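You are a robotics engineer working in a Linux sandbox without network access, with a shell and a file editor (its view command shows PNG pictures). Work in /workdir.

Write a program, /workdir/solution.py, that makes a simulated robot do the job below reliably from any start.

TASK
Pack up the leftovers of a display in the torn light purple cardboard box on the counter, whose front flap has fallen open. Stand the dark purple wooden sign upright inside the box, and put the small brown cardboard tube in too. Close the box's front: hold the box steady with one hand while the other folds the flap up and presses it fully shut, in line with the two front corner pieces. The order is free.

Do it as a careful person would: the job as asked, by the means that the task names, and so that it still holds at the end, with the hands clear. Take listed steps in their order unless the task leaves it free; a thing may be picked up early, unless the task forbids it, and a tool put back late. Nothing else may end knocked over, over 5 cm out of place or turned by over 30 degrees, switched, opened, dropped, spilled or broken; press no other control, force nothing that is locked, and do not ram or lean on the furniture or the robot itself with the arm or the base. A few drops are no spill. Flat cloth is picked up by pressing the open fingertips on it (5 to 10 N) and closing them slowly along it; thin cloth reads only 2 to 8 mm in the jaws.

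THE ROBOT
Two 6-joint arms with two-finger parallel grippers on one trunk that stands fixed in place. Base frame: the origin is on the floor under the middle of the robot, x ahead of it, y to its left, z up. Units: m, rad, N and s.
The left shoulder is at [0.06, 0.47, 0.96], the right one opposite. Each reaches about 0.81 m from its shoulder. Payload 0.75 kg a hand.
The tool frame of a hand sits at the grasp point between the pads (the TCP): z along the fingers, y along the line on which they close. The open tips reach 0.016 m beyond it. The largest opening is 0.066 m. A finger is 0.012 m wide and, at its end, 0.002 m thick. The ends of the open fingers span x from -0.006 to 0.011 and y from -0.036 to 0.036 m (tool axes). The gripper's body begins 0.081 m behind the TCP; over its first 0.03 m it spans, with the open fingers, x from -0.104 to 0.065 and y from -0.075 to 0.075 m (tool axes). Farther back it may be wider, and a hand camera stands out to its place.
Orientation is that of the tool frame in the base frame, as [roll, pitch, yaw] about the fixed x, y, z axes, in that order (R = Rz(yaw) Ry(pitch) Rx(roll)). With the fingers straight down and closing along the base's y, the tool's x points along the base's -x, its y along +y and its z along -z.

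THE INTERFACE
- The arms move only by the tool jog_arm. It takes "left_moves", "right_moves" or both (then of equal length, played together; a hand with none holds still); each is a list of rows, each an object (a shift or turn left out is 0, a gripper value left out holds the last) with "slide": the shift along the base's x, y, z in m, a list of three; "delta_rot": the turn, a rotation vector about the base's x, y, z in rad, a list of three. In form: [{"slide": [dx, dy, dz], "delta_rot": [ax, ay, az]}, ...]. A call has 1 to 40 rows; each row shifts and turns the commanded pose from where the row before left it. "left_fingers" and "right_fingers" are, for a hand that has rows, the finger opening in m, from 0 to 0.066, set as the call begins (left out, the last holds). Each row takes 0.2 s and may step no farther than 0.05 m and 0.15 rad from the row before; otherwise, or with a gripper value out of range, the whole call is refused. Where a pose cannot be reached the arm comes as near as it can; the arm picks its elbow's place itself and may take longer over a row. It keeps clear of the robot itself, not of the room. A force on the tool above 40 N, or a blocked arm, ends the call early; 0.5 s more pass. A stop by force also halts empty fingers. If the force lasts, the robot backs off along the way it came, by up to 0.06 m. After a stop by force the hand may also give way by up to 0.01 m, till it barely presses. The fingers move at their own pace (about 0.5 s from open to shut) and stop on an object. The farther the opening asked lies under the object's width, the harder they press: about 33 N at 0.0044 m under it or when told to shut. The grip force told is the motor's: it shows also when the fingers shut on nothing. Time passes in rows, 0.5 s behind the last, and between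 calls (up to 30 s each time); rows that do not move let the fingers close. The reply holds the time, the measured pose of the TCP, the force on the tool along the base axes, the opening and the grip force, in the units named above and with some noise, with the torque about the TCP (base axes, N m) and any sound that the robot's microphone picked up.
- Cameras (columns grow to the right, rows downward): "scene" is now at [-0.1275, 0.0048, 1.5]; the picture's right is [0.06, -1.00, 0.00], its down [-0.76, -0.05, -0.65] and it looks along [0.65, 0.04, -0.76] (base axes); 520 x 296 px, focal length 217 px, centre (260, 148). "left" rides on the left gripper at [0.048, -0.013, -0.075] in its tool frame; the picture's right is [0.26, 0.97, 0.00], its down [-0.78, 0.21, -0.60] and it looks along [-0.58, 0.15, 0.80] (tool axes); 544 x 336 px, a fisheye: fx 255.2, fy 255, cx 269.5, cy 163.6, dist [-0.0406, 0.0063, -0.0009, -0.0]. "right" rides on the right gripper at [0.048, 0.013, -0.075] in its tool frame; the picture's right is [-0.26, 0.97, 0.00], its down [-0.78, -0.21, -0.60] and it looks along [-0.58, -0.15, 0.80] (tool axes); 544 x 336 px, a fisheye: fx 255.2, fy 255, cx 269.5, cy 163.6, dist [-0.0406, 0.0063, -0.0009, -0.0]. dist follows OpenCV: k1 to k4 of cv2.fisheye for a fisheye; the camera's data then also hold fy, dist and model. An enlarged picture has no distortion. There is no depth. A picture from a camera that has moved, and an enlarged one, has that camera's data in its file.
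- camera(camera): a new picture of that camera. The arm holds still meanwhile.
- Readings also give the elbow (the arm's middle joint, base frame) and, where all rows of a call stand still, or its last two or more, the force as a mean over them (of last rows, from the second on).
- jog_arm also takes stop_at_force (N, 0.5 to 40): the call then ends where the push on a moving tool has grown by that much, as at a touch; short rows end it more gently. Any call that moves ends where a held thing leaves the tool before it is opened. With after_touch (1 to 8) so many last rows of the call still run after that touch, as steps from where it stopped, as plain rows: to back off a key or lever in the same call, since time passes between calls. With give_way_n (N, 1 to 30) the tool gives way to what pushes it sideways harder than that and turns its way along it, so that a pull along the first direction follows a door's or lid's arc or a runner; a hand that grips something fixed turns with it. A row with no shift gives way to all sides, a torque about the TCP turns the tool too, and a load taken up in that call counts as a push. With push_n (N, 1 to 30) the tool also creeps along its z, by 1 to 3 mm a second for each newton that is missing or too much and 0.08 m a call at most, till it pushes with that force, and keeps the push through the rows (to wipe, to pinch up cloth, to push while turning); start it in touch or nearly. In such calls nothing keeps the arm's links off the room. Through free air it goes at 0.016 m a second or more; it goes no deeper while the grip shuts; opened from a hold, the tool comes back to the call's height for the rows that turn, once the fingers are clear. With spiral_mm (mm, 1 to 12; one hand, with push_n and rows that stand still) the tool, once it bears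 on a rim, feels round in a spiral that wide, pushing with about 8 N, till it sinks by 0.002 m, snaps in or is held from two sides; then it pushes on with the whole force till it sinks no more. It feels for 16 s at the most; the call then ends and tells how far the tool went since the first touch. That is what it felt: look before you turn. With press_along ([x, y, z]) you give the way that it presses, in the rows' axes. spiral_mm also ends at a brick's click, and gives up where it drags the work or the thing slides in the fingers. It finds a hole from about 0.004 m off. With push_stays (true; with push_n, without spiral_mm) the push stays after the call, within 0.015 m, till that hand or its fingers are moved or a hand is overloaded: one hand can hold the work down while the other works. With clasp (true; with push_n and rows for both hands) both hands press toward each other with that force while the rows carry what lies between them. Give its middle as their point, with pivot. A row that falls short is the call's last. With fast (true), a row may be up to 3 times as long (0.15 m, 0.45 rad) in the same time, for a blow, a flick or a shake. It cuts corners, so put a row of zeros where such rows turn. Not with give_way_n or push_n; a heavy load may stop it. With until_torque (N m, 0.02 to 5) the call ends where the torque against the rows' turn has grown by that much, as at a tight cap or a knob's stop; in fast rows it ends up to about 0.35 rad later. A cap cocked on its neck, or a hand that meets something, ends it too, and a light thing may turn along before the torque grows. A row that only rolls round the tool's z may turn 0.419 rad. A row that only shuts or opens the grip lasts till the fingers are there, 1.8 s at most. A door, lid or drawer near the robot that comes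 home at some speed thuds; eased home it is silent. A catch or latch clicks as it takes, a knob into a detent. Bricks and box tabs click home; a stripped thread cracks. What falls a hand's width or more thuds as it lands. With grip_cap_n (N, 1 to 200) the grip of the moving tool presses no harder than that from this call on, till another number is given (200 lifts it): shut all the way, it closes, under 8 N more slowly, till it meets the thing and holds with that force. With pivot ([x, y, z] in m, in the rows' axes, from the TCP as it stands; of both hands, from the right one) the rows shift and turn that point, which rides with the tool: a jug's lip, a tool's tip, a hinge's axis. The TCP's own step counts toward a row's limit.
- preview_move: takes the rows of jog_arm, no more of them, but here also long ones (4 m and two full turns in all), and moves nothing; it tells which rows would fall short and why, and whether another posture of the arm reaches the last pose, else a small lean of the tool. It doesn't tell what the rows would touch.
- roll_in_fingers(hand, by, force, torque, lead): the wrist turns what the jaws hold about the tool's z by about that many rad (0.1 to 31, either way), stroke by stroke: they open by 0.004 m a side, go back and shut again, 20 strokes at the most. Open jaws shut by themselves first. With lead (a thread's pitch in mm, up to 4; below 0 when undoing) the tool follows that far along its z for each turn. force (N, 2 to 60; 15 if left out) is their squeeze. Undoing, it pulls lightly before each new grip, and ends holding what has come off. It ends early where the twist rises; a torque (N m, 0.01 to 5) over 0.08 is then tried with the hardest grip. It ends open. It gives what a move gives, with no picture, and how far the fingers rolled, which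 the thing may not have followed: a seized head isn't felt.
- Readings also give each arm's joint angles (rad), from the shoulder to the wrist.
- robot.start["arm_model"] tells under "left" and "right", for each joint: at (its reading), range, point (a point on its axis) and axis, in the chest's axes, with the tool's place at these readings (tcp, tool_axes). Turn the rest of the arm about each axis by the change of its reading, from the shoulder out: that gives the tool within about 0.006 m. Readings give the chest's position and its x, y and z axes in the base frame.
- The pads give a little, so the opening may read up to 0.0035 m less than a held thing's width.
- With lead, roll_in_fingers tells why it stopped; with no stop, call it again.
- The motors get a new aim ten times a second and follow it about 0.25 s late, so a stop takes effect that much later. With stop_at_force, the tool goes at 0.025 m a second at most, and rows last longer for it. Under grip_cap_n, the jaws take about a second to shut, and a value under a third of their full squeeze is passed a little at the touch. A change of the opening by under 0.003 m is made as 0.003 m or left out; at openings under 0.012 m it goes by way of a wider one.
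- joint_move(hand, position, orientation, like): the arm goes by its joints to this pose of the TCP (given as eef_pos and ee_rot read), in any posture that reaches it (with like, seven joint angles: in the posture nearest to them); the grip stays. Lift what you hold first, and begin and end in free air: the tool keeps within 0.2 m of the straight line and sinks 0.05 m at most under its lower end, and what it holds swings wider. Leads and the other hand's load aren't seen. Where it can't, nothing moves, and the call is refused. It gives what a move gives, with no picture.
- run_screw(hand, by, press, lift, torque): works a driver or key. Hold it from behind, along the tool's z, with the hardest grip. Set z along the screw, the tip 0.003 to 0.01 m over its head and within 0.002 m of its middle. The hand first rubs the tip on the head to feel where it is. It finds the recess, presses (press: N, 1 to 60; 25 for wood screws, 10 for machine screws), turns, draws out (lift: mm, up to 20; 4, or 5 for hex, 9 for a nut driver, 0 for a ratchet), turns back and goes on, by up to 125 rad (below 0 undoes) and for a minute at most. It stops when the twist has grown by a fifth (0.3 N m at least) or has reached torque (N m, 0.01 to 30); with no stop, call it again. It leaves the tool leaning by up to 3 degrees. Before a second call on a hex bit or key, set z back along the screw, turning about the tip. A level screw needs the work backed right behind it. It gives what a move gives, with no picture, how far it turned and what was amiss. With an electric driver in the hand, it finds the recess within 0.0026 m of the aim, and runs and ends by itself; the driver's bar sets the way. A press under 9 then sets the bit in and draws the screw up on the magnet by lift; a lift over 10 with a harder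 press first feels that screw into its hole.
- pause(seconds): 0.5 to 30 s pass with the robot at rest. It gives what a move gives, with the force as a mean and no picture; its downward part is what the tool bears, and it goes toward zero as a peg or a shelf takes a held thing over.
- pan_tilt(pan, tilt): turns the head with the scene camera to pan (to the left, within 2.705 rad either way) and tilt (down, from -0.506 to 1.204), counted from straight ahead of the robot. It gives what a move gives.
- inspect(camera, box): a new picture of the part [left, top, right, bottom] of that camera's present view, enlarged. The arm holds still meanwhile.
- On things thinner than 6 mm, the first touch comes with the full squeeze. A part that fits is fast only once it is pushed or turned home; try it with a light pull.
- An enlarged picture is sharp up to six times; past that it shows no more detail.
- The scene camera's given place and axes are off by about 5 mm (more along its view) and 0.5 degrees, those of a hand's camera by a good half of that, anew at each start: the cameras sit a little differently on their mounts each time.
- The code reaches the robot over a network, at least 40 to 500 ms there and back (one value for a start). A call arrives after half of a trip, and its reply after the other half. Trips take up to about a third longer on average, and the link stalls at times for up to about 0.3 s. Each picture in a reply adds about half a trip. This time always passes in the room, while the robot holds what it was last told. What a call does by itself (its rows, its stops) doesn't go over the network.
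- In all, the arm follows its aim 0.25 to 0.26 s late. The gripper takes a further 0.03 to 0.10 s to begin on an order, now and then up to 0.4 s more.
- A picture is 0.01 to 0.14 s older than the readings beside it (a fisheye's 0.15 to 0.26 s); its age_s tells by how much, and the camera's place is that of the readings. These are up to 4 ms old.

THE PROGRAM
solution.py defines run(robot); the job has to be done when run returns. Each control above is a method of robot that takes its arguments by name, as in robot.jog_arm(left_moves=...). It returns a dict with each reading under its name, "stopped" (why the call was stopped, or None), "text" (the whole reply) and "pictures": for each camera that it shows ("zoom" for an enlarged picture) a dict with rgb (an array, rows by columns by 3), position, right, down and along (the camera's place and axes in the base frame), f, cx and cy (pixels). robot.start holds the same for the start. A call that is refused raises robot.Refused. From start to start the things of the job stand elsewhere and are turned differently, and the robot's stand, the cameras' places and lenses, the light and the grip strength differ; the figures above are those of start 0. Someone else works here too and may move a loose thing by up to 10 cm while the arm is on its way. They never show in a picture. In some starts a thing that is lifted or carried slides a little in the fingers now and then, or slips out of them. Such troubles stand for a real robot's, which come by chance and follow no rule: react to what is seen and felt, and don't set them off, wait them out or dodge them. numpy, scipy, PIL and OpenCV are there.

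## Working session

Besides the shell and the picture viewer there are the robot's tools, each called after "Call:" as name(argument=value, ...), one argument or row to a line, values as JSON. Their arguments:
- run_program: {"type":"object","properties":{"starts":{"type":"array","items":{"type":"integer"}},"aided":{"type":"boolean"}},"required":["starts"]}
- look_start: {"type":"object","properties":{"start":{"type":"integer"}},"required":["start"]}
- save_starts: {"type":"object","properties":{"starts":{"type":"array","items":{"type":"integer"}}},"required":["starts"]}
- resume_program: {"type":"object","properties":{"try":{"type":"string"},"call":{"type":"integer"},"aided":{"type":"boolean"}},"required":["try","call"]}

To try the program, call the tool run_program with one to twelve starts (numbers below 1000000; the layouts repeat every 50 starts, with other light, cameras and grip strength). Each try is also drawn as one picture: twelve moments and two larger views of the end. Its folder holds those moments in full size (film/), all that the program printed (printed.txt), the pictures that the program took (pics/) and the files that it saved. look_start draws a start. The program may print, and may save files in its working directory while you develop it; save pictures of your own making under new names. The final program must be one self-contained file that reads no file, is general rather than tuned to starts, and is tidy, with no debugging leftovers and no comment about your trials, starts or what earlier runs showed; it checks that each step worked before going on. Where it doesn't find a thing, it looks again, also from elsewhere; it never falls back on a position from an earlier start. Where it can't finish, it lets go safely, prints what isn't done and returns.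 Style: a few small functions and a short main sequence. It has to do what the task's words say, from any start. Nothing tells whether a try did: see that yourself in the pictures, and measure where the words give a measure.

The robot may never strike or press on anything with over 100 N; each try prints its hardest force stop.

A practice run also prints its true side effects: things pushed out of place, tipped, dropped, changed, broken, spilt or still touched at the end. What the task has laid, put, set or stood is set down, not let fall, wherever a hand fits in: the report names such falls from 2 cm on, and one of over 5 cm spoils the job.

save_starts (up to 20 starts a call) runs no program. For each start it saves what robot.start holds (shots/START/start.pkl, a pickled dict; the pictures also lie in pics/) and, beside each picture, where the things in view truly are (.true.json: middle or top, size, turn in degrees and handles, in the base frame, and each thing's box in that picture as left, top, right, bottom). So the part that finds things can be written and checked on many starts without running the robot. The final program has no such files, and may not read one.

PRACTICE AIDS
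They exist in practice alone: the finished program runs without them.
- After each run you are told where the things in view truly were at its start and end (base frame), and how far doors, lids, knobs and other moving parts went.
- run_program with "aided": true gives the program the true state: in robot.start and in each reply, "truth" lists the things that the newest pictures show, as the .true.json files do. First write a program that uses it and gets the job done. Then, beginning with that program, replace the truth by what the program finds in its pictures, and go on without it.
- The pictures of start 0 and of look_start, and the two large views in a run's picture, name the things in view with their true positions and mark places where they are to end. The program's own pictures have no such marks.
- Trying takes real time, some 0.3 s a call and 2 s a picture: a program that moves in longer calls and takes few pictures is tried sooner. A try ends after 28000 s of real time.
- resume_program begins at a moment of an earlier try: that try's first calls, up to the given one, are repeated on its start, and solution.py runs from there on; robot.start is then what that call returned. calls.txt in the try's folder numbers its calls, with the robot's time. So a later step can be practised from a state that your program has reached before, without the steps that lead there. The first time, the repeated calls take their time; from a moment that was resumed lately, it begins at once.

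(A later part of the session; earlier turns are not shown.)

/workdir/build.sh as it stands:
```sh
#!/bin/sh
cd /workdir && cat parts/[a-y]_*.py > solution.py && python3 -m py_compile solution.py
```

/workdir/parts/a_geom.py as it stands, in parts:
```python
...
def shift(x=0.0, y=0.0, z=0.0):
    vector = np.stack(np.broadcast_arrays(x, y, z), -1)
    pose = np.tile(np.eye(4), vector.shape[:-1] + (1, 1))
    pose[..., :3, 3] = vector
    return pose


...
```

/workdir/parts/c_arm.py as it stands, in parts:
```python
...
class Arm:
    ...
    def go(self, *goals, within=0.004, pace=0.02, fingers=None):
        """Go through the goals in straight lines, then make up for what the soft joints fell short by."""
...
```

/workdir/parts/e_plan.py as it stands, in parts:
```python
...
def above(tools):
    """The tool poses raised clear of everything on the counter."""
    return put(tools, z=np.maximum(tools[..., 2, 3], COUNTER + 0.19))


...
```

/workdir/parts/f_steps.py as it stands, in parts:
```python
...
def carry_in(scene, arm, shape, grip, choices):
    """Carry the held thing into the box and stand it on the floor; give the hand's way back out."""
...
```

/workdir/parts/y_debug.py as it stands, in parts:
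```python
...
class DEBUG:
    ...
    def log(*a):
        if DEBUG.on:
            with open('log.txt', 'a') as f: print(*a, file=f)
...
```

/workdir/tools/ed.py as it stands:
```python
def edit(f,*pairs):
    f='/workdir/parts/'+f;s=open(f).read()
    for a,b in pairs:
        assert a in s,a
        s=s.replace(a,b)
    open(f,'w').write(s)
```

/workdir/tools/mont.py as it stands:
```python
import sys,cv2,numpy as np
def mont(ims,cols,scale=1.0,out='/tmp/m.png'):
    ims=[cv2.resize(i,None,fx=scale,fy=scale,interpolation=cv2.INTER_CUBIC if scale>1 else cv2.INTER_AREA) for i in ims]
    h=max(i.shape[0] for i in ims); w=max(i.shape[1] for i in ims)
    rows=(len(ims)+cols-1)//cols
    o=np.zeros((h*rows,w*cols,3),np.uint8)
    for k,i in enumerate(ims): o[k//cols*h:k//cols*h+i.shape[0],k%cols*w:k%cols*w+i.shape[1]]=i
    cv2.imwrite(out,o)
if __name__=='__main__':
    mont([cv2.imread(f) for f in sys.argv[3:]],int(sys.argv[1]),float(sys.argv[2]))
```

```bash
cd /workdir && cat parts/e_plan.py parts/f_steps.py
```

```text
# ---------------------------------------------------------------- planning

CHOICES = 30000
PORCH, FLAP_REACH = -0.07, 0.033


def any_of(low, high):
    return random.uniform(low, high, CHOICES)


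def gap(obstacles, points, radius=0.0):
    return (obstacles.query(points, eps=0.1, distance_upper_bound=0.06)[0] - radius).min(-1)


def hand_gap(obstacles, tools, opening):
    balls = hand_balls(opening)
    centres = carry(tools, balls[:, :3])
    return np.minimum(gap(obstacles, centres, balls[:, 3]), (centres[..., 2] - balls[:, 3]).min(-1) - COUNTER + 0.005)


def risk(margin, scale=0.005):
    return np.exp(np.minimum(-margin / scale, 20))


def above(tools):
    """The tool poses raised clear of everything on the counter."""
    return put(tools, z=np.maximum(tools[..., 2, 3], COUNTER + 0.19))


def way_in(box, start, spot, lift):
    """A thing's way to its spot in the box: up, round the corner piece, in over the flap, down."""
    lifted, over = inv(box) @ start, shift(z=lift) @ spot
    lifted[2, 3] = max(lifted[2, 3], spot[2, 3] + 0.025)
    stops = [lifted, put(lifted, x=min(lifted[0, 3], PORCH)), put(over, x=PORCH, y=0), over, spot]
    return np.array([start] + [box @ stop for stop in stops])


def plan_carry(scene, arm, shape, start, grips, spots, lifts, dislike):
    """Of the choices of a grip and a spot in the box, the one with the most room: (risk, grip, the tool's way)."""
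    box, obstacles = scene.poses[BOX], scene.obstacles(without=shape)
    ends = np.array([start @ grips, box @ spots @ grips])
    risks = dislike + risk(carry(spots, shape.points)[..., 0].min(1) - FLAP_REACH)
    first = risks + risk(arm.slack(shift(z=0.05) @ ends), 0.012).sum(0)
    kept = np.argsort(first)[:3000]
    first[kept] += risk(hand_gap(obstacles, ends[:, kept], AJAR)).sum(0)
    first[kept] += risk(gap(obstacles, carry(box @ spots[kept], shape.points)))
    plans = []
    for i in kept[np.argsort(first[kept])[:80]]:
        way = way_in(box, start, spots[i], lifts[i])
        tools = way @ grips[i]
        near = tools[0] @ shift(z=-0.065)
        stops = [arm.pose, above(near), near, *tools, tools[4], tools[3], above(tools[3]), arm.home]
        path = along(stops, 6).reshape(3, -1, 4, 4)
        gaps = np.r_[hand_gap(obstacles, path, AJAR).min(1), gap(obstacles, carry(along(way[1:]), shape.points)).min()]
        plans.append((risks[i] + risk(gaps).sum() + risk(arm.slack(path).min(1), 0.012).sum(), grips[i], tools))
        DEBUG.plan(len(plans), plans[-1], gaps, arm.slack(path).min(1), spots[i], shape, arm)
    return min(plans, key=lambda plan: plan[0])


def tube_choices(pose):
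    """Grips on the tube and spots to stand it at the back of the box, the farther right the better."""
    if pose[2, 2] > 0.5:
        tilt, around = any_of(0.3, 0.9), turn(z=any_of(-np.pi, np.pi))
    else:
        tilt, around = any_of(0.8, 1.0), shift(x=-0.003) @ turn(x=np.pi * (any_of(-1, 1) > 0))
    grips = around @ shift(z=0.01) @ turn(y=-tilt) @ DOWN @ shift(x=-0.003)
    spots = shift(any_of(0.11, 0.12), any_of(-0.06, -0.01), FLOOR + 0.027) @ turn(z=any_of(-np.pi, np.pi))
    ahead = (spots @ grips)[:, 0, 2] / np.sin(tilt)
    return grips, spots, 0.035 + 0.05 * tilt, 0.3 * tilt ** 2 + 8 * (spots[:, 1, 3] + 0.06) + 9 * (ahead < 0.7)


def sign_choices():
    """Grips on the top of the sign's board, tilted in its plane, and spots for it in the box."""
    tilt = any_of(-1, 1)
    grips = shift(0.02 * tilt, 0, 0.125) @ turn(y=tilt) @ turn(z=np.pi * (any_of(-1, 1) > 0)) @ DOWN
    spin = np.pi / 2 * np.sign(any_of(-1, 1)) + np.pi / 2 * any_of(-1, 1) ** 3
    spots = shift(any_of(0.06, 0.1), any_of(-0.04, 0.07), FLOOR) @ turn(z=spin)
    return grips, spots, any_of(0.05, 0.06), 0.1 * tilt ** 2 + 0.5 * np.cos(spin) ** 4


def prod(arm, lean, opening):
    """The tool's pose that points its lower fingertip at the origin, leaning back from the vertical."""
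    return turn(y=-lean) @ turn(z=-arm.sign * np.pi / 2) @ DOWN @ shift(-0.004, arm.sign * (opening / 2 + 0.002), -0.014)


def plan_fold(scene, holder, pusher):
    """(risk, the holder's pinch on a side wall, the pusher's poses at the hinge with shut and with open fingers)."""
    box, obstacles, side = scene.poses[BOX], scene.obstacles(), holder.sign
    front, back = np.array(RIM[4:2:-1] if side > 0 else RIM[1:3])
    share, tilt, across, spin = any_of(0.2, 0.6), any_of(0.1, 0.8), any_of(-0.02, 0.04), any_of(-0.2, 0.6)
    rim = front + share[:, None] * (back - front)
    holds = box @ shift(*rim.T) @ shift(z=-0.018) @ turn(z=(back - front)[1] / 0.147) @ turn(y=-tilt) @ DOWN
    stances = shift(y=side * across) @ turn(z=side * spin)
    blunt, flat = stances @ prod(pusher, 0.75, 0), stances @ prod(pusher, 0.96, OPEN)
    ends = np.array([box @ shift(-0.05, 0, 0.03) @ blunt, box @ shift(0, 0, 0.045) @ flat])
    risks = risk(holder.slack(above(holds)), 0.012) + risk(pusher.slack(ends).min(0), 0.012) + spin ** 2 - 3 * across
    kept = np.argsort(risks)[:1500]
    risks[kept] += risk(hand_gap(obstacles, holds[kept], 0.04)) + risk(hand_gap(obstacles, ends[1, kept], OPEN))
    mine, others = hand_balls(OPEN)[-26:], hand_balls(0)[-26:]
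    apart = carry(ends[1, kept], mine[:, :3])[:, None] - carry(holds[kept], others[:, :3])[:, :, None]
    room = (norm(apart, axis=-1) - mine[:, 3] - others[:, 3:]).min((1, 2))
    risks[kept] += risk(room - 0.015, 0.01)
    best = kept[np.argmin(risks[kept])]
    DEBUG.log('fold plan', holder.side, round(risks[best], 2), np.array([share[best], tilt[best], across[best], spin[best], room[np.argmin(risks[kept])]]) * 100)
    return risks[best], holds[best], blunt[best], flat[best]


# ---------------------------------------------------------------- packing

UP = np.array([0.0, 0.0, 1.0])
CLOSE = (0.005, 0.02)
GRASPS = {TUBE: (0.0245, 10), SIGN: (0.0075, 200)}  # width in the jaws, squeeze


def holds(arm, shape):
    return abs(arm.opening - GRASPS[shape][0]) < 0.004


def take(arm, shape, pose, grip):
    tool = pose @ grip
    arm.go(above(tool @ shift(z=-0.065)), tool @ shift(z=-0.065), within=0.008, fingers=OPEN)
    arm.sight(shape, pose)
    arm.go(tool @ shift(z=-0.04), fingers=AJAR)
    arm.sight(shape, pose, CLOSE)
    arm.go(tool @ shift(z=-0.03), tool, within=0.003, pace=0.01)
    DEBUG.truth(arm)
    arm.set_fingers(0, grip_cap_n=GRASPS[shape][1])
    DEBUG.truth(arm)
    if not holds(arm, shape):
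        raise Setback(f"the grip missed the {shape.name}")


def present_grip(scene, arm, shape, grip):
    """The grip as it is now: the sign, which has to land upright, is checked for having slid."""
    if not holds(arm, shape):
        raise Setback(f"the {shape.name} slipped out")
    if shape is not SIGN:
        return grip
    view = scene.close_up(SIGN, arm.pose @ inv(grip))
    view.pose = inv(arm.pose) @ view.pose
    held = correction(view, SIGN, inv(grip), np.array([0.008, 0.005, 0.008, 0.025, 0.12, 0.03])) @ inv(grip)
    DEBUG.show('held', view, [(SIGN, held)], step_between(np.eye(4), held @ grip) * [1e3, 1e3, 1e3, 57, 57, 57], prior=inv(grip))
    return inv(held) if view.share(SIGN, held) > SIGN.least_share else grip


def carry_in(scene, arm, shape, grip, choices):
    """Carry the held thing into the box and stand it on the floor; give the hand's way back out."""
    def way():
        return plan_carry(scene, arm, shape, arm.pose @ inv(grip), np.tile(grip, (CHOICES, 1, 1)), *choices[1:])[2]

    arm.go(shift(z=0.025) @ arm.pose, within=0.01, pace=0.01)
    scene.follow_box()
    for _ in range(3):
        arm.go(*way()[2:4], within=0.008)
        if not scene.follow_box():
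            break
    arm.sight(scene.outline, scene.poses[BOX], (0.008, 0.04), carry(inv(grip), shape.points))
    DEBUG.truth(arm)
    grip = present_grip(scene, arm, shape, grip)
    porch, over, spot = way()[3:] @ inv(grip)
    if shape is TUBE:
        scene.tube_spot = inv(scene.poses[BOX]) @ spot
    arm.go(porch @ grip, over @ grip)
    grip = present_grip(scene, arm, shape, grip)
    arm.go(shift(z=0.04) @ spot @ grip, shift(z=0.008) @ spot @ grip, pace=0.01)
    DEBUG.truth(arm)
    arm.touch(-UP, 2, 0.03)
    DEBUG.log('touched at', step_between(spot @ grip, arm.pose) * 1000)
    if (arm.pose @ inv(grip) - spot)[2, 3] > 0.015:
        raise Setback(f"the {shape.name} did not reach the floor")
    return over @ grip, porch @ grip


def pack(scene, shape):
    if shape not in scene.poses:
        raise Setback(f"the {shape.name} was not found")
    start = scene.poses[shape]
    choices = tube_choices(start) if shape is TUBE else sign_choices()
    plans = {arm: plan_carry(scene, arm, shape, start, *choices) for arm in scene.arms}
    arm = min(plans, key=lambda arm: plans[arm][0])
    take(arm, shape, start, plans[arm][1])
    arm.trail.clear()
    try:
        over, porch = carry_in(scene, arm, shape, plans[arm][1], choices)
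    except Setback:
        if holds(arm, shape):
            for pose in arm.trail[:0:-1]:
                arm.go(arm.as_true(pose), within=0.008)
            arm.touch(-UP, 3, 0.06)
        raise
    arm.set_fingers(AJAR)
    arm.go(over, within=0.008, pace=0.01)
    arm.go(porch, above(porch), arm.home, within=0.02)


# ---------------------------------------------------------------- shutting the flap

def hold_box(scene, arm, hold):
    """Pinch the top of a side wall and lean on it lightly."""
    box = scene.poses[BOX]
    arm.go(shift(*box[:3, :2] @ [-0.12, -arm.sign * 0.05]) @ above(hold), within=0.01, fingers=OPEN)
    arm.sight(scene.outline, box)
    arm.go(above(hold), fingers=0.04)
    if scene.follow_box():
        raise Setback("the box has been moved")
    arm.go(hold, within=0.002, pace=0.01)
    if not 0.001 < arm.set_fingers(0, grip_cap_n=25) < 0.006:
        raise Setback("the grip missed the box")
    arm.push(-UP, 6, push_stays=True)


def raise_edge(arm, box, tip):
    """Slide the fingertips along the counter up to the flap's edge and lift it off the counter."""
    inward = box[:3, 0]
    arm.go(box @ shift(-0.085, 0, 0.06) @ tip, box @ shift(-0.074, 0, 0.01) @ tip, fingers=0)
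    arm.touch(-UP, 1.5, 0.03)
    DEBUG.tip('landed', arm, box, tip)
    arm.offset[2] -= (arm.pose @ inv(tip))[2, 3] - COUNTER
    for _ in range(9):
        gone = arm.push(-UP, 1, 0.004 * inward, rows=2) @ inward
        place = (inv(box) @ arm.pose @ inv(tip))[0, 3]
        if place > -0.064 or (place > -0.069 and gone < 0.0015):
            break
    DEBUG.tip('slid', arm, box, tip)
    for _ in range(10):
        if (arm.pose @ inv(tip))[2, 3] < COUNTER + 0.027:
            arm.push(inward, 2, 0.009 * UP, rows=3)
    DEBUG.tip('risen', arm, box, tip)
    arm.go(shift(*0.01 * UP - 0.02 * inward) @ arm.pose, within=0.006)


def shut_flap(scene):
    box = scene.poses[BOX]
    plans = {pair: plan_fold(scene, *pair) for pair in (scene.arms, scene.arms[::-1])}
    holder, pusher = min(plans, key=lambda pair: plans[pair][0])
    _, hold, blunt, flat = plans[holder, pusher]

    def arc(angle, radius):
        return box @ shift(-radius * np.cos(angle), 0, radius * np.sin(angle)) @ flat

    hold_box(scene, holder, hold)
    lookout = box @ shift(-0.09, pusher.sign * 0.1, 0.06) @ flat
    pusher.go(above(lookout), lookout, within=0.01, fingers=OPEN)
    pusher.sight(scene.outline, box)
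    if scene.flap_angle < 0.45:
        raise_edge(pusher, box, blunt)
    pusher.go(arc(0.4, 0.09), within=0.01)
    pusher.go(arc(0.12, 0.075), within=0.003, fingers=OPEN)
    DEBUG.tip('down', pusher, box, flat)
    if scene.measure_flap(pusher.look(), inv(pusher.pose) @ box) < 0.3:
        raise Setback("the flap did not come up")
    for angle in (0.25, 0.6, 0.9, 1.2):
        pusher.go(arc(angle, 0.042), within=0.02, pace=0.005)
    pusher.touch(box[:3, 0], 1.5, 0.03)
    DEBUG.tip('touched', pusher, box, flat)
    pusher.push(box[:3, 0], 4)
    DEBUG.tip('pressed', pusher, box, flat)
    pusher.go(arc(0.5, 0.09), above(arc(0.5, 0.1)), pusher.home, within=0.02)
    holder.set_fingers(0.04)
    holder.go(above(hold), holder.home, within=0.02)


# ---------------------------------------------------------------- the job

def withdraw(arm):
    """Let go and bring the hand home, out of the head camera's way."""
    if arm.opening < 0.035:
        arm.set_fingers(arm.opening + 0.025)
    if arm.pose[2, 3] < COUNTER + 0.2:
        arm.go(put(arm.pose @ shift(z=-0.03), z=COUNTER + 0.22), arm.home, within=0.02)
    arm.go(arm.home, within=0.02, fingers=OPEN)


def run(robot):
    arms = Arm(robot, "left"), Arm(robot, "right")
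    scene = Scene(robot, arms)
    steps = {"the tube is not in the box": (lambda: scene.is_packed(TUBE), lambda: pack(scene, TUBE)),
             "the sign does not stand in the box": (lambda: scene.is_packed(SIGN), lambda: pack(scene, SIGN)),
             "the flap is not shut": (lambda: scene.flap_angle > SHUT - 0.1, lambda: shut_flap(scene))}
    undone, tried = list(steps), []
    for _ in range(14):
        try:
            for arm in arms:
                withdraw(arm)
            scene.survey()
            DEBUG.truth(arm)
            undone = [name for name in steps if not steps[name][0]()]
            due = [name for name in undone if tried.count(name) < 4]
            if not due:
                break
            tried.append(due[0])
            DEBUG.log('STEP', due[0])
            steps[due[0]][1]()
        except (Setback, robot.Refused) as setback:
            print("Setback:", setback)
            DEBUG.log('SETBACK', setback)
    if undone:
        print("Not done:", "; ".join(undone))
```

```bash
cd /workdir && cat parts/b_see.py parts/d_scene.py parts/y_debug.py; cat tools/lg.sh tools/sum.py tools/lib.py
```

```text
# ---------------------------------------------------------------- seeing

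def ramp(value, low, high):
    return np.clip((value - low) / (high - low), 0, 1)


def colour_masks(rgb, white):
    """How much each pixel has of each colour, judged against the counter's white."""
    smooth = cv2.GaussianBlur(rgb.astype(np.float32), (0, 0), 0.8)
    red, green, blue = np.moveaxis(np.log(smooth / white + 0.04), -1, 0)
    violet, warm = red + blue - 2 * green, red - blue
    cool = ramp(blue - green, -0.02, 0.03) * ramp(red - green, -0.10, -0.05)
    light = ramp(green, -1.15, -0.9)
    lilac = cool * light * ramp(violet, 0.10, 0.20)
    pale = cool * light * ramp(violet, 0.03, 0.08) * ramp(violet, 0.22, 0.17)
    purple = ramp(blue - green, 0.08, 0.16) * ramp(red - green, -0.02, 0.06) * (1 - light)
    brown = ramp(warm, 0.16, 0.34) * ramp(violet, 0.25, 0.12) * ramp(red - green, 0.07, 0.13)
    navy = ramp(warm, -0.15, -0.40) * ramp(blue - green, 0.1, 0.2) * ramp(red - green, -0.03, -0.1)
    black = ramp(green, -0.55, -0.95) * (1 - np.maximum.reduce([lilac, purple, brown, navy]))
    masks = np.float32([lilac, pale, purple, brown, navy, black])
    return np.float32([cv2.morphologyEx(mask, cv2.MORPH_OPEN, np.ones((3, 3))) for mask in masks] + [-2 * red])


class View:
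    """One undistorted picture, against which poses of a shape can be scored."""

    def __init__(self, picture, white=None):
        self.rgb, self.focal = picture["rgb"], picture["f"]
        self.centre = np.array([picture["cx"], picture["cy"]]) - 0.5
        self.pose = shift(*picture["position"])
        self.pose[:3, :3] = np.transpose([picture["right"], picture["down"], picture["along"]])
        self.white = self.counter_colour() if white is None else white
        self.masks = colour_masks(self.rgb, self.white)
        hidden = cv2.erode(self.masks[BLACK], np.ones((3, 3)))
        self.clear = np.float32(cv2.dilate(hidden, np.ones((7, 7))) < 0.9)
        self.slopes = {}

    def pixels(self, points):
        local = carry(inv(self.pose), points)
        return local[:, :2] / np.maximum(local[:, 2:], 1e-3) * self.focal + self.centre

    def counter_colour(self):
        spots = np.mgrid[0.28:0.48:0.01, -0.45:0.55:0.01, COUNTER:COUNTER + 1].reshape(3, -1).T
        column, row = self.pixels(spots).astype(int).T
        inside = (column >= 0) & (column < self.rgb.shape[1]) & (row >= 0) & (row < self.rgb.shape[0])
        colours = cv2.blur(self.rgb.astype(np.float32), (5, 5))[row[inside], column[inside]]
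        colours = colours[colours[:, 1] > 0.8 * np.percentile(colours[:, 1], 90)]
        return np.median(colours / colours[:, 1:2], 0) * np.median(colours[:, 1])

    def hide(self, points):
        """Leave out the part of the picture that a thing with these points covers."""
        hull = cv2.convexHull(np.int32(np.clip(self.pixels(points), -9999, 9999)))
        cv2.fillConvexPoly(self.clear, hull, 0)
        cv2.polylines(self.clear, [hull], True, 0, 30)

    def slope(self, blur):
        """The masks' gradients, stacked in one image; a full edge has strength 1."""
        if blur not in self.slopes:
            layers = []
            for colour, mask in enumerate(self.masks):
                clear = np.ones_like(mask) if colour == BLACK else self.clear
                seen, weight = (cv2.GaussianBlur(image, (0, 0), blur) for image in (mask * clear, clear))
                down, right = np.gradient(2.5 * np.hypot(blur, 1.0) * seen / (weight + 1e-3))
                layers.append(np.dstack([right * clear, down * clear, clear]))
            self.slopes[blur] = np.float32(np.vstack(layers))
        return self.slopes[blur]

    def match(self, shape, poses, blur):
        """For each pose: the length of outline that lies on its colours' edges, and that in view."""
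        local = np.float32(inv(self.pose) @ poses)
        axes = local[:, :3, :3]
        points = axes @ shape.points.T + local[:, :3, 3:]
        left, right = (np.float32(np.sum((axes @ normal.T) * points, 1) < 0) for normal in shape.normals)
        depth = np.maximum(points[:, 2], 1e-3)
        x, y = points[:, 0] / depth, points[:, 1] / depth
        column, row = x * self.focal + float(self.centre[0]), y * self.focal + float(self.centre[1])
        height, width = self.clear.shape
        weight = (left - right) * ((column > 1) & (column < width - 2) & (row > 1) & (row < height - 2))
        dx, dy, dz = np.moveaxis(axes @ shape.pieces.T, 1, 0) * weight
        across, down = dx - x * dz, dy - y * dz
        edge = cv2.remap(self.slope(blur), column, row + shape.colours * height, cv2.INTER_LINEAR)
        found = edge[..., 0] * down - edge[..., 1] * across
        return found.sum(1), (np.hypot(across, down) * edge[..., 2]).sum(1)

    def share(self, shape, pose):
        """The share of the shape's outline that the picture bears out."""
        found, length = self.match(shape, pose[None], 1.5)
        return float(found[0] / (length[0] + 0.02))


def evolve(score, steps, spread, blurs):
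    """The best of the steps, bred on through ever sharper pictures."""
    for blur in blurs:
        for _ in range(5):
            marks = np.concatenate([score(steps[i:i + 500], blur) for i in range(0, len(steps), 500)])
            best = steps[np.argsort(-marks)[:40]]
            a, b, c = best[random.integers(len(best), size=(3, 460))]
            mixed = (b - c) * random.uniform(0, 1, (460, 1)) ** 2
            jitter = random.normal(size=a.shape) * spread * blur * random.uniform(0, 1, (460, 1))
            steps = np.vstack([best, a + mixed + jitter])
    return best[0]


def search(view, shape, rest, span, possible=lambda poses: True):
    """The shape's best pose within span (x, y, yaw) of the resting pose given."""
    span = np.array([span[0], span[1], 0, 0, 0, span[2]])
    pixel = norm(view.pose[:3, 3] - rest[:3, 3]) / view.focal
    spread = np.sign(span) * pixel * [1, 1, 1, 0, 0, 15]

    def score(steps, blur):
        poses = nudge(rest, steps)
        return view.match(shape, poses, blur)[0] * possible(poses) * np.all(abs(steps) <= 1.3 * span, 1)

    return nudge(rest, evolve(score, random.uniform(-1, 1, (int(1.5e5 * span[1]), 6)) * span, spread, (4, 2, 1)))



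def correction(view, shape, pose, doubt):
    """The small move that brings the shape onto its picture, given the doubt about each of its six parts."""
    def moves(steps):
        return nudge(np.eye(4), steps * doubt)

    def score(steps, blur):
        found, length = view.match(shape, moves(steps) @ pose, blur)
        return found - 0.15 * length - 0.004 * np.sum(steps * steps, 1)

    return moves(evolve(score, random.normal(0, 1.2, (6000, 6)), 0.03, (8, 4, 4, 2, 2, 1)))


# ---------------------------------------------------------------- the scene

FLOOR, SHUT = 0.004, np.radians(88)


def within_walls(box, points, margin=0.0):
    return np.all(abs(carry(inv(box), points) - [0.074, 0, 0.08]) < np.add([0.074, 0.12, 0.085], margin), -1)


class Scene:
    """Where the things are, as seen from the head or, failing that, from the hands."""

    def __init__(self, robot, arms):
        self.robot, self.arms, self.poses = robot, arms, {}
        self.flap_angle, self.tube_spot, self.depth_error = 0.0, None, 0.0
        self.wide = self.overview = None
        robot.pan_tilt(pan=0, tilt=0.9)

    @property
    def outline(self):
        return box_with_flap(self.flap_angle)

    def zoom(self, pose, radius):
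        middle = self.wide.pixels(pose[None, :3, 3])[0]
        half = np.array([1.75, 1]) * self.wide.focal * radius / norm(pose[:3, 3] - self.wide.pose[:3, 3])
        corners = np.clip([middle - half, middle + half], 0, self.wide.rgb.shape[1::-1])
        picture = self.robot.inspect(camera="scene", box=[int(c) for c in corners.flat])["pictures"]["zoom"]
        view = View(picture, self.wide.white)
        view.pose = shift(*self.depth_error * self.wide.pose[:3, 2]) @ view.pose
        return view

    def close_up(self, shape, pose):
        return self.zoom(pose @ shift(*shape.points.mean(0)), 0.055 + np.ptp(shape.points, axis=0).max() / 2)

    def confirm(self, shape, pose, span=(0.015, 0.015, 0.3)):
        """The thing's pose if a close look finds it about the pose given, else None."""
        view = self.close_up(shape, pose)
        pose = search(view, shape, pose, span)
        DEBUG.show('confirm', view, [(shape, pose)], pose[:3, 3] * 1000, round(np.degrees(np.arctan2(pose[1, 0], pose[0, 0]))))
        return pose if view.share(shape, pose) > shape.least_share else None

    def views(self):
        yield self.overview
        for arm in self.arms:
            view = arm.look()
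            view.pose = arm.pose @ view.pose
            yield view

    def find(self, shape, rests, span, views, possible=lambda view, poses: True):
        """Look for the thing in each of its resting poses, within span (x, y, yaw), and note where it is."""
        self.poses.pop(shape, None)
        for view in views:
            for rest in rests:
                guess = search(view, shape, rest, span, lambda poses: possible(view, poses))
                DEBUG.log('guess', shape.name, guess[:3, 3] * 1000, round(view.share(shape, guess), 2))
                pose = self.confirm(shape, guess) if view.share(shape, guess) > shape.least_share / 2 else None
                if pose is None and view.share(shape, guess) > shape.least_share + 0.1:
                    pose = guess
                if pose is not None:
                    self.poses[shape] = pose
                    return pose

    def find_box(self):
        self.wide = self.wide or View(self.robot.camera(camera="scene")["pictures"]["scene"])
        self.overview = self.zoom(shift(0.4, -0.03, 0.9), 0.29)
        box = self.find(BOX, [shift(0.38, -0.05, COUNTER)], (0.18, 0.25, 0.7), self.views())
        if box is None:
            raise Setback("the box was not found")
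        self.poses[FLAP] = box @ hinge(self.flap_angle)
        if self.tube_spot is not None:
            self.poses[TUBE] = box @ self.tube_spot
        return box

    def follow_box(self):
        """Whether the box has been moved; if so it is found anew."""
        seen = self.confirm(BOX, self.poses[BOX])
        moved = seen is None or norm(step_between(seen, self.poses[BOX]) * [1, 1, 1, 0, 0, 0.15]) > 0.008
        if moved:
            self.find_box()
        return moved

    def measure_flap(self, view, box):
        angles = np.radians(np.arange(0, 95.0))
        self.flap_angle = angles[np.argmax(view.match(FLAP, box @ hinge(angles), 2)[0])]
        DEBUG.show('flap', view, [(FLAP, box @ hinge(self.flap_angle))], round(np.degrees(self.flap_angle)))
        return self.flap_angle

    def in_the_open(self, view, poses):
        """Whether the poses lie clear of the box and of all that it hides in this view."""
        rays = np.linspace(poses[:, :3, 3], view.pose[:3, 3], 40)
        return ~within_walls(self.poses[BOX], rays, 0.008).any(0)

    def calibrate(self):
        """Put the head camera's depth and the hands' poses right by the box, which stands on the counter."""
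        box = self.find_box()
        view = self.close_up(BOX, box)
        view.pose = inv(box) @ view.pose
        height = correction(view, self.outline, np.eye(4), np.array([0.012, 0.008, 0.012, 0, 0, 0.02]))[2, 3]
        self.depth_error -= height / self.wide.pose[2, 2]
        box = self.find_box()
        for arm in self.arms:
            arm.sight(self.outline, box, (0.008, 0.06))

    def survey(self):
        if not all(arm.offset.any() for arm in self.arms):
            self.calibrate()
        box = self.find_box()
        self.poses[FLAP] = box @ hinge(self.measure_flap(self.close_up(BOX, box), box))
        self.find(CASH_BOX, [shift(0.6, -0.38, COUNTER)], (0.15, 0.15, 0.2), [self.overview])
        self.find(SIGN, [shift(0.38, 0.1, COUNTER)], (0.2, 0.35, np.pi), self.views())
        rests = [shift(0.4, -0.2, COUNTER + 0.027), shift(0.4, -0.2, COUNTER + 0.0127) @ turn(y=np.pi / 2)]
        if self.tube_spot is None:
            self.find(TUBE, rests, (0.2, 0.35, np.pi), self.views(), self.in_the_open)
        elif self.find(TUBE, rests, (0.2, 0.35, np.pi), [self.overview], self.in_the_open) is None:
            self.poses[TUBE] = box @ self.tube_spot
            self.confirm(BORE, self.poses[TUBE], (0.02, 0.02, 0))

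    def is_packed(self, shape):
        return {shape, BOX} <= self.poses.keys() and within_walls(self.poses[BOX], self.poses[shape][None, :3, 3])[0]

    def obstacles(self, without=None):
        points = np.vstack([carry(pose, shape.surface()) for shape, pose in self.poses.items() if shape is not without])
        return cKDTree(points[points[:, 2] > COUNTER + 0.003], compact_nodes=False, balanced_tree=False)

import pickle, time
np.set_printoptions(precision=1, suppress=True, linewidth=200)
class DEBUG:
    n = 0
    on = True
    @staticmethod
    def log(*a):
        if DEBUG.on:
            with open('log.txt', 'a') as f: print(*a, file=f)
    @staticmethod
    def jog(arm, rows):
        r = arm.reading
        extra = [l for l in r['text'].split('\n') if not l.startswith(('left_', 'chest', 'head', 'right_', 'time')) and 'joints allow' not in l]
        DEBUG.log(f"{r['time']:6.1f}", arm.side[0], rows, 'at', arm.pose[:3, 3] * 1000 - [0, 0, 860], 'F', r[arm.side + '_ft_force'], 'w', arm.opening, r[arm.side + '_grip_force'], *extra)
    @staticmethod
    def show(name, view, items, *note, prior=None):
        if not DEBUG.on: return
        DEBUG.n += 1
        im = view.rgb[..., ::-1].copy()
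        for shape, pose in items:
            for c, f in shape.faces:
                P = carry(pose, np.array(f, float))
                if np.cross(P[1] - P[0], P[2] - P[1]) @ (P[0] - view.pose[:3, 3]) < 0 and (carry(np.linalg.inv(view.pose), P)[:, 2] > 0.01).all() and (shape.name != 'tube' or len(f) > 4):
                    cv2.polylines(im, [(view.pixels(P) * 16).astype(np.int32)], True, (0, 255, 0), 1, cv2.LINE_AA, 4)
        cv2.putText(im, f'{DEBUG.n} {name}', (3, 14), 0, 0.5, (0, 0, 255))
        cv2.imwrite(f'dbg_{DEBUG.n:03d}_{name}.png', im)
        pickle.dump(dict(rgb=view.rgb, f=view.focal, centre=view.centre, pose=view.pose, white=view.white, prior=prior, items=[(s.name, p) for s, p in items]), open(f'dbg_{DEBUG.n:03d}_{name}.pkl', 'wb'))
        DEBUG.log('PIC', DEBUG.n, name, [(s.name, round(view.share(s, p), 2), round(float(view.match(s, p[None], 1.5)[1][0]), 2)) for s, p in items], *note)
    last = {}
    @staticmethod
    def state(arm):
        now = {t['name'][-4:]: t.get('now') if 'now' in t else (t.get('top') or t.get('centre'), t.get('yaw'), t.get('tilt', '')) for t in arm.reading.get('truth', []) if any(n in t['name'] for n in ('torn', 'desk sign', 'core')) and not ('box' == t['name'][-3:] and 'top' not in t)}
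        new = {k: v for k, v in now.items() if DEBUG.last.get(k) != v}
        DEBUG.last.update(now)
        return new
    @staticmethod
    def truth(arm):
        new = DEBUG.state(arm)
        if new: DEBUG.log('   TRUTH', new)
    @staticmethod
    def tip(name, arm, box, tip):
        DEBUG.log('TIP', name, (inv(box) @ arm.pose @ inv(tip))[:3, 3] * 1000, {k: v for k, v in DEBUG.state(arm).items() if k in (' box', 'flap')})
    @staticmethod
    def plan(n, plan, gaps, slack, spot, shape, arm):
        if n == 1 or plan[0] < DEBUG.best[0]: DEBUG.best = (round(plan[0], 2), np.minimum(gaps * 1000, 99).astype(int), (slack * 1000).astype(int), (spot[:2, 3] * 1000).astype(int), int(np.degrees(np.arccos(abs(plan[1][2, 2])))))
        if n == 80: DEBUG.log('PLAN', shape.name, arm.side, *DEBUG.best)
#!/bin/sh
# compact log: no moves
grep -v -e miss\  -e '^ *[0-9.]* [lr] [0-9]* at .*[0-9]$' /workdir/runs/$1*/log.txt | tr -s ' ' | sed "s/[(),']//g" | cut -c1-${2:-150}
import sys,glob,re
for a in sys.argv[1:]:
  for f in sorted(glob.glob(f'/workdir/runs/{a}*/log.txt')):
    L=open(f).read().split('\n');o={}
    def add(k,v): o.setdefault(k,[]).append(v)
    ev=[]
    for l in L:
        m=re.match(r"PIC \d+ (\w+) \[\('([\w ]+)', ([-\d.]+), ([-\d.]+)\)\] ?(.*)",l)
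        if m:
            k=m[1].split('_')[0][:4]+'.'+m[2][:4]
            if m[1]=='flap': add('flap',m[5])
            elif not(k=='conf.tube' and float(m[3])<.5) and k!='conf.cash': add(k,float(m[3]))
        if l.startswith('SETBACK'): ev.append(l[8:110])
        if 'heard' in l: ev.append(l.split()[0]+l.split('heard:')[1][:12])
        if l.startswith('touched at'): add('dz',re.findall(r'-?[\d.]+',l)[2])
        if l.startswith('TIP landed'): add('dz',re.findall(r'-?[\d.]+',l)[2])
        if l.startswith('TIP pressed'): add('px',re.findall(r'-?[\d.]+',l)[0])
    print(f.split('/')[3],' '.join(f"{k}={min(v) if '.' in k else ','.join(v)}" for k,v in o.items()),ev)
import glob,pickle,sys,time,json
sys.path.insert(0,'/workdir/tools')
from mont import mont
for f in sorted(glob.glob('/workdir/parts/[a-y]_*.py')): exec(compile(open(f).read(),f,'exec'))
np.set_printoptions(precision=4,suppress=True,linewidth=160)
def draw(view,items,im=None):
    im=view.rgb[...,::-1].copy() if im is None else im
    for shape,pose,*col in items:
        for c,f in shape.faces:
            P=carry(pose,np.array(f,float))
            if np.cross(P[1]-P[0],P[2]-P[1])@(P[0]-view.pose[:3,3])<0 and (carry(np.linalg.inv(view.pose),P)[:,2]>0.01).all():
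                cv2.polylines(im,[(view.pixels(P)*16).astype(np.int32)],True,col[0] if col else (0,255,0),1,cv2.LINE_AA,4)
    return im
def maskim(view):
    cols=np.array([[255,120,255],[255,255,255],[160,0,110],[0,110,200],[255,60,0],[0,70,0]])
    return np.clip(np.einsum('chw,ck->hwk',view.masks[:6],cols),0,255).astype(np.uint8)
def truth_poses(things):
    o={}
    for t in things:
        y=np.radians(t.get('yaw',0))
        if t['name']=='torn display box' and 'top' in t: o['box']=shift(*t['top'][:2],COUNTER)@turn(z=y+np.pi/2)@shift(-0.076,-0.007)@turn(z=0.04)
        if t['name']=='desk sign': o['sign']=shift(*t['centre'][:2],COUNTER)@turn(z=y)@shift(0,-0.004)
        if t['name']=='spent label core': o['tube']=shift(*t['centre'])
        if t['name']=='cash box': o['cash']=shift(*t['centre'][:2],COUNTER)
    return o
def layout(n):
    class Rb: start=pickle.load(open(f'/workdir/shots/{n}/start.pkl','rb'))
    d=json.load(open(f'/workdir/shots/{n}/pics/000_scene.true.json'))
    return Rb,truth_poses(d['things'])
DEBUG.on=False
def load(run,n):
    d=pickle.load(open(glob.glob(f'/workdir/runs/{run}/dbg_{n:03d}_*.pkl')[0],'rb'))
    P=d['pose']
    v=View(dict(rgb=d['rgb'],f=d['f'],cx=d['centre'][0]+.5,cy=d['centre'][1]+.5,position=P[:3,3],right=P[:3,0],down=P[:3,1],along=P[:3,2]),d['white'])
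    return v,[p for _,p in d['items']]
```

```bash
cd /workdir && grep -n "STEP\|held\|touched" runs/018_start26/log.txt | cut -c1-200 | head -30
```

```text
23:STEP the tube is not in the box
66:touched at [ 1.8 -0.8 -0.1  3.2 -9.3  4.1]
95:STEP the sign does not stand in the box
132:PIC 27 held [('sign', 0.68, 0.61)] [-7.9 -5.5 -8.9 -0.8  3.9  3.1]
139:PIC 28 held [('sign', 0.73, 0.65)] [ 1.7  5.1 -4.3  0.4 -0.1  0.5]
148:touched at [  1.4  -0.4   0.8 -15.3  -8.    3.3]
176:STEP the sign does not stand in the box
197:STEP the sign does not stand in the box
218:STEP the sign does not stand in the box
239:STEP the flap is not shut
314:TIP touched [-1.5  4.8 46.8] {' box': ([0.486, 0.002, 0.864], -90.0, ''), 'flap': 88.0}
345:STEP the flap is not shut
392:TIP touched [-5.4  5.  43.5] {' box': ([0.491, 0.003, 0.864], -89.0, ''), 'flap': 88.0}
```

```bash
cd /workdir && sed -n 95,176p runs/018_start26/log.txt | tr -s ' ' | cut -c1-190
```

```text
STEP the sign does not stand in the box
PLAN sign left 0.23 [99 16 23 19] [61 38 38] [67 30] 38
PLAN sign right 47.61 [-10 10 20 14] [-39 -29 54] [69 45] 57
 101.6 l 23 at [445.9 301.4 189.1] F [-15.6, 1.9, -3.5] w 0.0661 0.1
 102.5 l 1 at [449.1 301.2 179.1] F [2.9, 0.3, 6.7] w 0.0661 0.0
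 miss [ 2.6 -0.4 -2.9 -31.8 1.7 6.9]
PIC 22 sight_left [('sign', 0.56, 0.54)] [ 5.6 7.9 5.6 -1.2 0.7 -1.7]
 105.8 l 2 at [449.1 288.4 149.5] F [11.6, -0.4, 4.5] w 0.0501 0.0
 miss [ -1.7 -2.3 6.9 -2.8 -17.9 0.1]
 106.9 l 2 at [448.2 286.1 148.5] F [13.5, -2.2, -1.3] w 0.0501 0.0
 miss [ -0.8 -0. 7.9 -3.5 -20.2 -2.1]
 108.1 l 2 at [447.1 286.2 156. ] F [16.7, -2.6, 0.7] w 0.0501 0.1
 miss [ 0.3 -0.1 0.4 4.1 -2.1 -4.1]
PIC 23 sight_left [('sign', 0.59, 0.52)] [-1.2 -1.3 -0.4 -0.3 0.2 -0.1]
 111.2 l 1 at [444.9 279.6 153.2] F [13.7, -1.0, 2.2] w 0.0501 0.0
 112.7 l 4 at [438.7 263.5 132.8] F [9.9, -1.6, 4.6] w 0.0501 0.0
 miss [ 1.7 -1.1 -7.8 -0.4 19.2 4.1]
 113.9 l 2 at [439. 262. 131.3] F [-0.6, 1.1, 4.9] w 0.0501 0.0
 miss [ 1.4 0.4 -6.3 0.8 19.6 0.6]
 115.0 l 2 at [439.8 261.3 122.8] F [-11.2, 1.8, -1.6] w 0.0501 0.1
 miss [ 0.6 1.1 2.2 1. -2.8 -0.5]
 117.4 l 7 at [439.8 261.2 122.7] F [-11.1, 1.7, -0.7] w 0.0081 32.8
 TRUTH {'sign': ([0.44, 0.253, 0.93], -106.0, 1)}
 118.7 l 3 at [438.9 261.1 135.9] F [-7.0, -0.2, -9.0] w 0.0081 32.8
 miss [ 0.9 0.1 11.8 -1.5 -25.9 1.9]
 119.9 l 2 at [441.3 261.4 141.4] F [-0.1, -2.0, -10.6] w 0.0081 32.9
 miss [ -1.5 -0.2 6.3 -6.6 -18.5 -4.2]
PIC 24 confirm [('box', 0.58, 1.48)] [409.4 -7.2 860. ] 3
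PLAN sign left 0.19 [99 16 24 19] [105 35 35] [66 30] 38
 123.9 l 6 at [339.4 258.1 166. ] F [15.6, -3.6, 2.1] w 0.0081 33.4
 127.2 l 13 at [339.8 6.1 191.9] F [-10.5, 16.2, -8.1] w 0.0081 33.5
 miss [ -1.3 -3.2 -10.5 -19.9 41.3 4.7]
 128.4 l 2 at [337.6 -0.7 187.6] F [1.1, -2.4, 6.1] w 0.0081 33.3
 miss [ 0.9 3.6 -6.2 5.2 11. -4.8]
PIC 25 confirm [('box', 0.54, 1.24)] [409.6 -7.4 860. ] 3
PIC 26 sight_left [('box', 0.49, 0.47)] [-0.6 -6.7 -5.4 3.7 -0.9 3.1]
 TRUTH {'sign': ([0.342, -0.007, 0.994], -85.0, 3)}
PIC 27 held [('sign', 0.68, 0.61)] [-7.9 -5.5 -8.9 -0.8 3.9 3.1]
PLAN sign left 0.27 [99 19 25 15] [36 33 31] [70 38] 34
 134.4 l 1 at [333.5 -7.7 173.6] F [-13.1, 16.0, -7.3] w 0.0081 33.1
 136.8 l 8 at [472.2 35.7 173.5] F [-22.1, 15.2, -9.9] w 0.0081 33.3
 miss [ 1.1 -0.7 5.2 -6.5 -10.6 1.5]
 137.9 l 2 at [474.6 34.5 177.2] F [-4.4, 3.1, -0.4] w 0.0081 32.7
 miss [-1.3 0.5 1.5 -0.5 -1.6 4.8]
PIC 28 held [('sign', 0.73, 0.65)] [ 1.7 5.1 -4.3 0.4 -0.1 0.5]
 139.8 l 2 at [478.4 34.8 169. ] F [0.4, -0.5, 4.4] w 0.0081 32.7
 141.3 l 4 at [479.7 34. 137.8] F [3.5, -2.8, 5.8] w 0.0081 32.8
 miss [-1.3 0.8 -8.3 7.4 6.2 -0.7]
 142.5 l 2 at [478.3 35.5 126.7] F [4.5, -3.6, 5.6] w 0.0081 33.2
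 miss [ 0.1 -0.7 2.8 1. 1.2 -0.9]
 TRUTH {'sign': ([0.48, 0.036, 0.939], -83.0, 1)}
 144.2 l 5 at [479. 34.7 122.6] F [1.7, -1.1, 6.6] w 0.0081 33.3
 146.0 l 5 at [479.8 34.4 122.3] F [8.7, -5.9, 9.2] w 0.0081 33.4
touched at [ 1.4 -0.4 0.8 -15.3 -8. 3.3]
 149.2 l 7 at [479.3 34.3 122.3] F [-14.0, 8.8, -4.8] w 0.0504 0.0
 151.1 l 6 at [477.2 38.5 167.2] F [-18.7, 15.3, -8.1] w 0.0504 0.1
 miss [ 1.2 -3.7 6.9 -15.9 -8.5 -1.7]
 153.4 l 8 at [342.4 -14. 159.9] F [14.6, -18.3, 3.5] w 0.0504 0.2
 154.4 l 1 at [341.6 -13.5 170. ] F [0.4, 0.4, -9.4] w 0.0504 0.0
 160.7 l 28 at [272.7 354. 277.8] F [10.4, -6.2, 9.4] w 0.0504 0.0
 miss [ -2.7 6. -7.8 -17.6 -39.7 0.6]
 162.2 l 1 at [269.2 360.8 270.3] F [9.1, -7.2, 10.7] w 0.0661 0.0
 miss [ 0.8 -0.8 -0.3 -3.1 -1.5 1.4]
 163.1 r 1 at [ 269.4 -360.8 269.9] F [8.1, 3.4, 7.4] w 0.0658 0.1
 miss [ 0.6 0.8 0.1 1.5 5.4 -1.8]
guess box [408.5 -8.4 860. ] 0.61
PIC 29 confirm [('box', 0.57, 1.48)] [408.8 -8.5 860. ] 3
PIC 30 flap [('flap', 0.64, 0.42)] 3
guess cash box [ 648.5 -332.5 860. ] 0.9
PIC 31 confirm [('cash box', 0.81, 0.79)] [ 648.4 -332. 860. ] 1
guess sign [482.7 30.1 860. ] 0.31
PIC 32 confirm [('sign', 0.28, 0.79)] [482.3 30.7 860. ] -84
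guess sign [397. -5.9 860. ] 0.22
PIC 33 confirm [('sign', 0.05, 0.59)] [404.9 13.6 860. ] 51
guess sign [424.8 35.6 860. ] 0.11
guess tube [ 563.5 -480.7 887. ] 0.34
PIC 34 confirm [('tube', 0.3, 0.15)] [ 567.9 -479.9 887. ] -47
guess tube [ 237.3 -394.6 872.7] 0.37
PIC 35 confirm [('tube', 0.36, 0.17)] [ 237.8 -393. 872.7] 91
PIC 36 confirm [('tube', 1.14, 0.06)] [519.2 -42.9 891. ] 65
 TRUTH {'sign': ([0.399, 0.025, 0.903], -85.0, 72), ' box': ([0.48, -0.001, 0.864], -90.0, ''), 'core': ([0.515, -0.041, 0.892], -41.0, 1)}
STEP the sign does not stand in the box
```

```bash
cd /workdir && python3 tools/mont.py 3 0.6 runs/018_start26/dbg_027_held.png runs/018_start26/dbg_028_held.png runs/018_start26/dbg_029_confirm.png runs/018_start26/dbg_026_sight_left.png runs/018_start26/dbg_032_confirm.png; grep -n "STEP" runs/018_start29/log.txt | head -4; a=$(grep -n "held" runs/018_start29/log.txt | head -1 | cut -d: -f1); sed -n "$((a-2)),$((a+32))p" runs/018_start29/log.txt | tr -s ' ' | cut -c1-150
```

```text
23:STEP the tube is not in the box
90:STEP the sign does not stand in the box
164:STEP the sign does not stand in the box
184:STEP the sign does not stand in the box
PIC 25 sight_left [('box', 0.64, 0.39)] [-1.6 -3.7 4.2 1.4 1.6 0.3]
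 TRUTH {'sign': ([0.282, -0.113, 0.988], 100.0, 1)}
PIC 26 held [('sign', 0.73, 0.52)] [ 3.9 1.1 -0. -0.4 -1.2 1.1]
PLAN sign left 0.9 [99 5 9 18] [59 21 21] [75 36] 43
 114.5 l 1 at [283.8 -98.4 179.4] F [2.9, -3.3, 2.7] w 0.0081 32.9
 116.6 l 8 at [425.5 -57.3 179.1] F [-20.8, 22.3, -9.2] w 0.0081 33.3
 miss [ 2.9 0.7 5.6 -8.6 -10.1 1.4]
 117.6 l 2 at [429.1 -57. 184.4] F [-8.1, 8.3, -1.5] w 0.0081 33.0
 miss [-0.7 0.4 0.3 -2.6 -4.8 3.3]
PIC 27 held [('sign', 0.73, 0.56)] [ 2. 1.6 -0. -0.6 -0.8 1. ]
 119.0 l 2 at [429.4 -58. 177.4] F [-5.9, 6.9, 0.3] w 0.0081 33.0
 120.4 l 4 at [429. -57.6 148.5] F [2.4, -1.5, 6.4] w 0.0081 33.2
 miss [-1.8 -0.8 -7.4 4.8 11.8 4.3]
 121.4 l 2 at [428.8 -57.8 140. ] F [-7.9, 9.4, 1.5] w 0.0081 32.6
 miss [-1.6 -0.6 1.1 8.3 5.4 -8.1]
 TRUTH {'sign': ([0.431, -0.067, 0.935], 104.0, 1)}
 123.0 l 5 at [429.1 -59.2 139.1] F [6.3, -7.2, 8.8] w 0.0081 33.0
 124.6 l 5 at [429. -59.3 138.9] F [11.6, -11.1, 13.4] w 0.0081 33.0
touched at [ 1.8 -0.9 5.8 -19.5 -5.6 9.3]
 126.8 l 7 at [428. -58.8 133.1] F [-4.8, 5.6, 1.9] w 0.0502 0.0
 128.6 l 6 at [425.5 -58. 181.1] F [-19.6, 22.2, -9.5] w 0.0502 0.0
 miss [ 1.7 -0.4 5. -3.8 -4.7 9.4]
 130.7 l 8 at [ 286.3 -101.9 166.4] F [12.7, -25.3, 4.2] w 0.0502 0.1
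 131.5 l 1 at [ 286.4 -101.2 167.5] F [7.6, -12.5, -2.9] w 0.0502 0.0
 136.9 l 24 at [275.8 354.1 273.9] F [11.1, -7.0, 6.7] w 0.0502 0.1
 miss [-5.8 5.9 -3.9 4.3 -0.6 4.5]
 138.2 l 1 at [269.5 361.9 270.5] F [11.0, -7.0, 8.5] w 0.066 0.0
 miss [ 0.5 -1.9 -0.5 -6.7 -5.7 2.6]
 139.0 r 1 at [ 269.9 -360.2 269.6] F [8.8, 3.3, 8.2] w 0.066 0.1
 miss [ 0.1 0.2 0.4 0.9 2.5 -4.3]
guess box [ 357.3 -108.5 860. ] 0.53
PIC 28 confirm [('box', 0.5, 1.76)] [ 357.1 -108.8 860. ] 2
PIC 29 flap [('flap', 0.69, 0.42)] 3
guess cash box [ 589.8 -433.6 860. ] 0.82
PIC 30 confirm [('cash box', 0.7, 0.76)] [ 590. -433.1 860. ] 0
```

View /tmp/m.png

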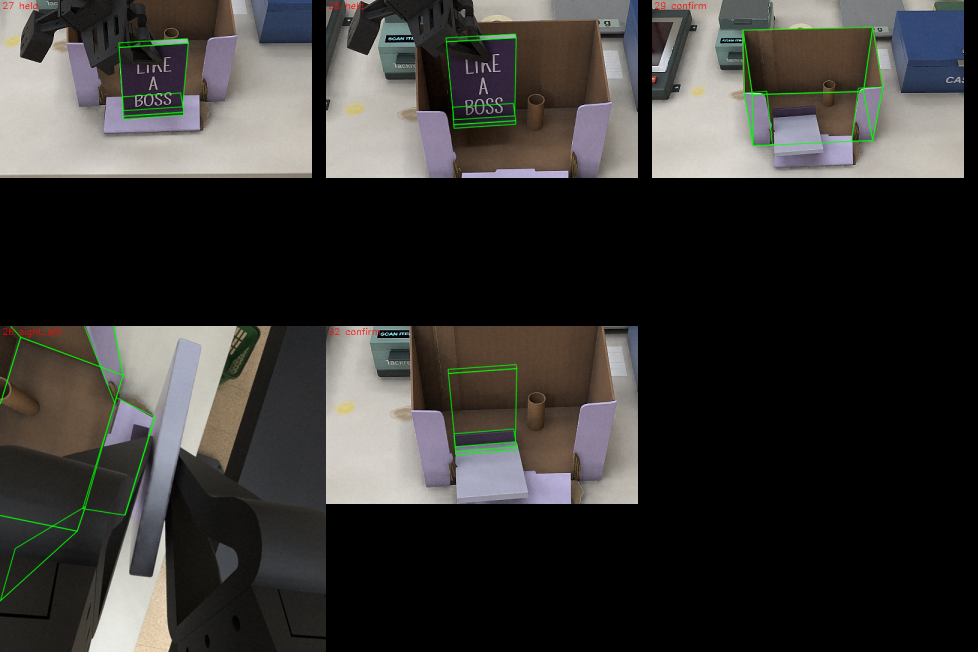

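```bash
cd /workdir && cat tools/ed.py && python3 - <<'E'
import sys; sys.path.insert(0,'tools')
from ed import edit
edit('e_plan.py',
('''def plan_carry(''','''def way_out(porch, over):
    """The open hand's way back: higher than it came, so that its fingertips clear what it has set down."""
    over, porch = shift(z=0.03) @ [over, porch]
    return over, porch, above(porch)


def plan_carry('''),
('''*tools, tools[4], tools[3], above(tools[3]), arm.home]''','''*tools, *way_out(*tools[3:5]), arm.home]'''))
edit('f_steps.py',
('''    return over @ grip, porch @ grip
''','''    return way_out(porch @ grip, over @ grip)
'''),
('''        over, porch = carry_in(''','''        over, *onward = carry_in('''),
('''    arm.go(porch, above(porch), arm.home, within=0.02)''','''    arm.go(*onward, arm.home, within=0.02)'''),
('''            due = [name for name in undone if tried.count(name) < 4]
            if not due:
                break
            tried.append(due[0])
            DEBUG.log('STEP', due[0])
            steps[due[0]][1]()''','''            if not undone or tried.count(undone[0]) == 4:
                break
            tried.append(undone[0])
            DEBUG.log('STEP', undone[0])
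            steps[undone[0]][1]()'''))
E
./build.sh && python3 -c "import solution"
```

```text
def edit(f,*pairs):
    f='/workdir/parts/'+f;s=open(f).read()
    for a,b in pairs:
        assert a in s,a
        s=s.replace(a,b)
    open(f,'w').write(s)
```

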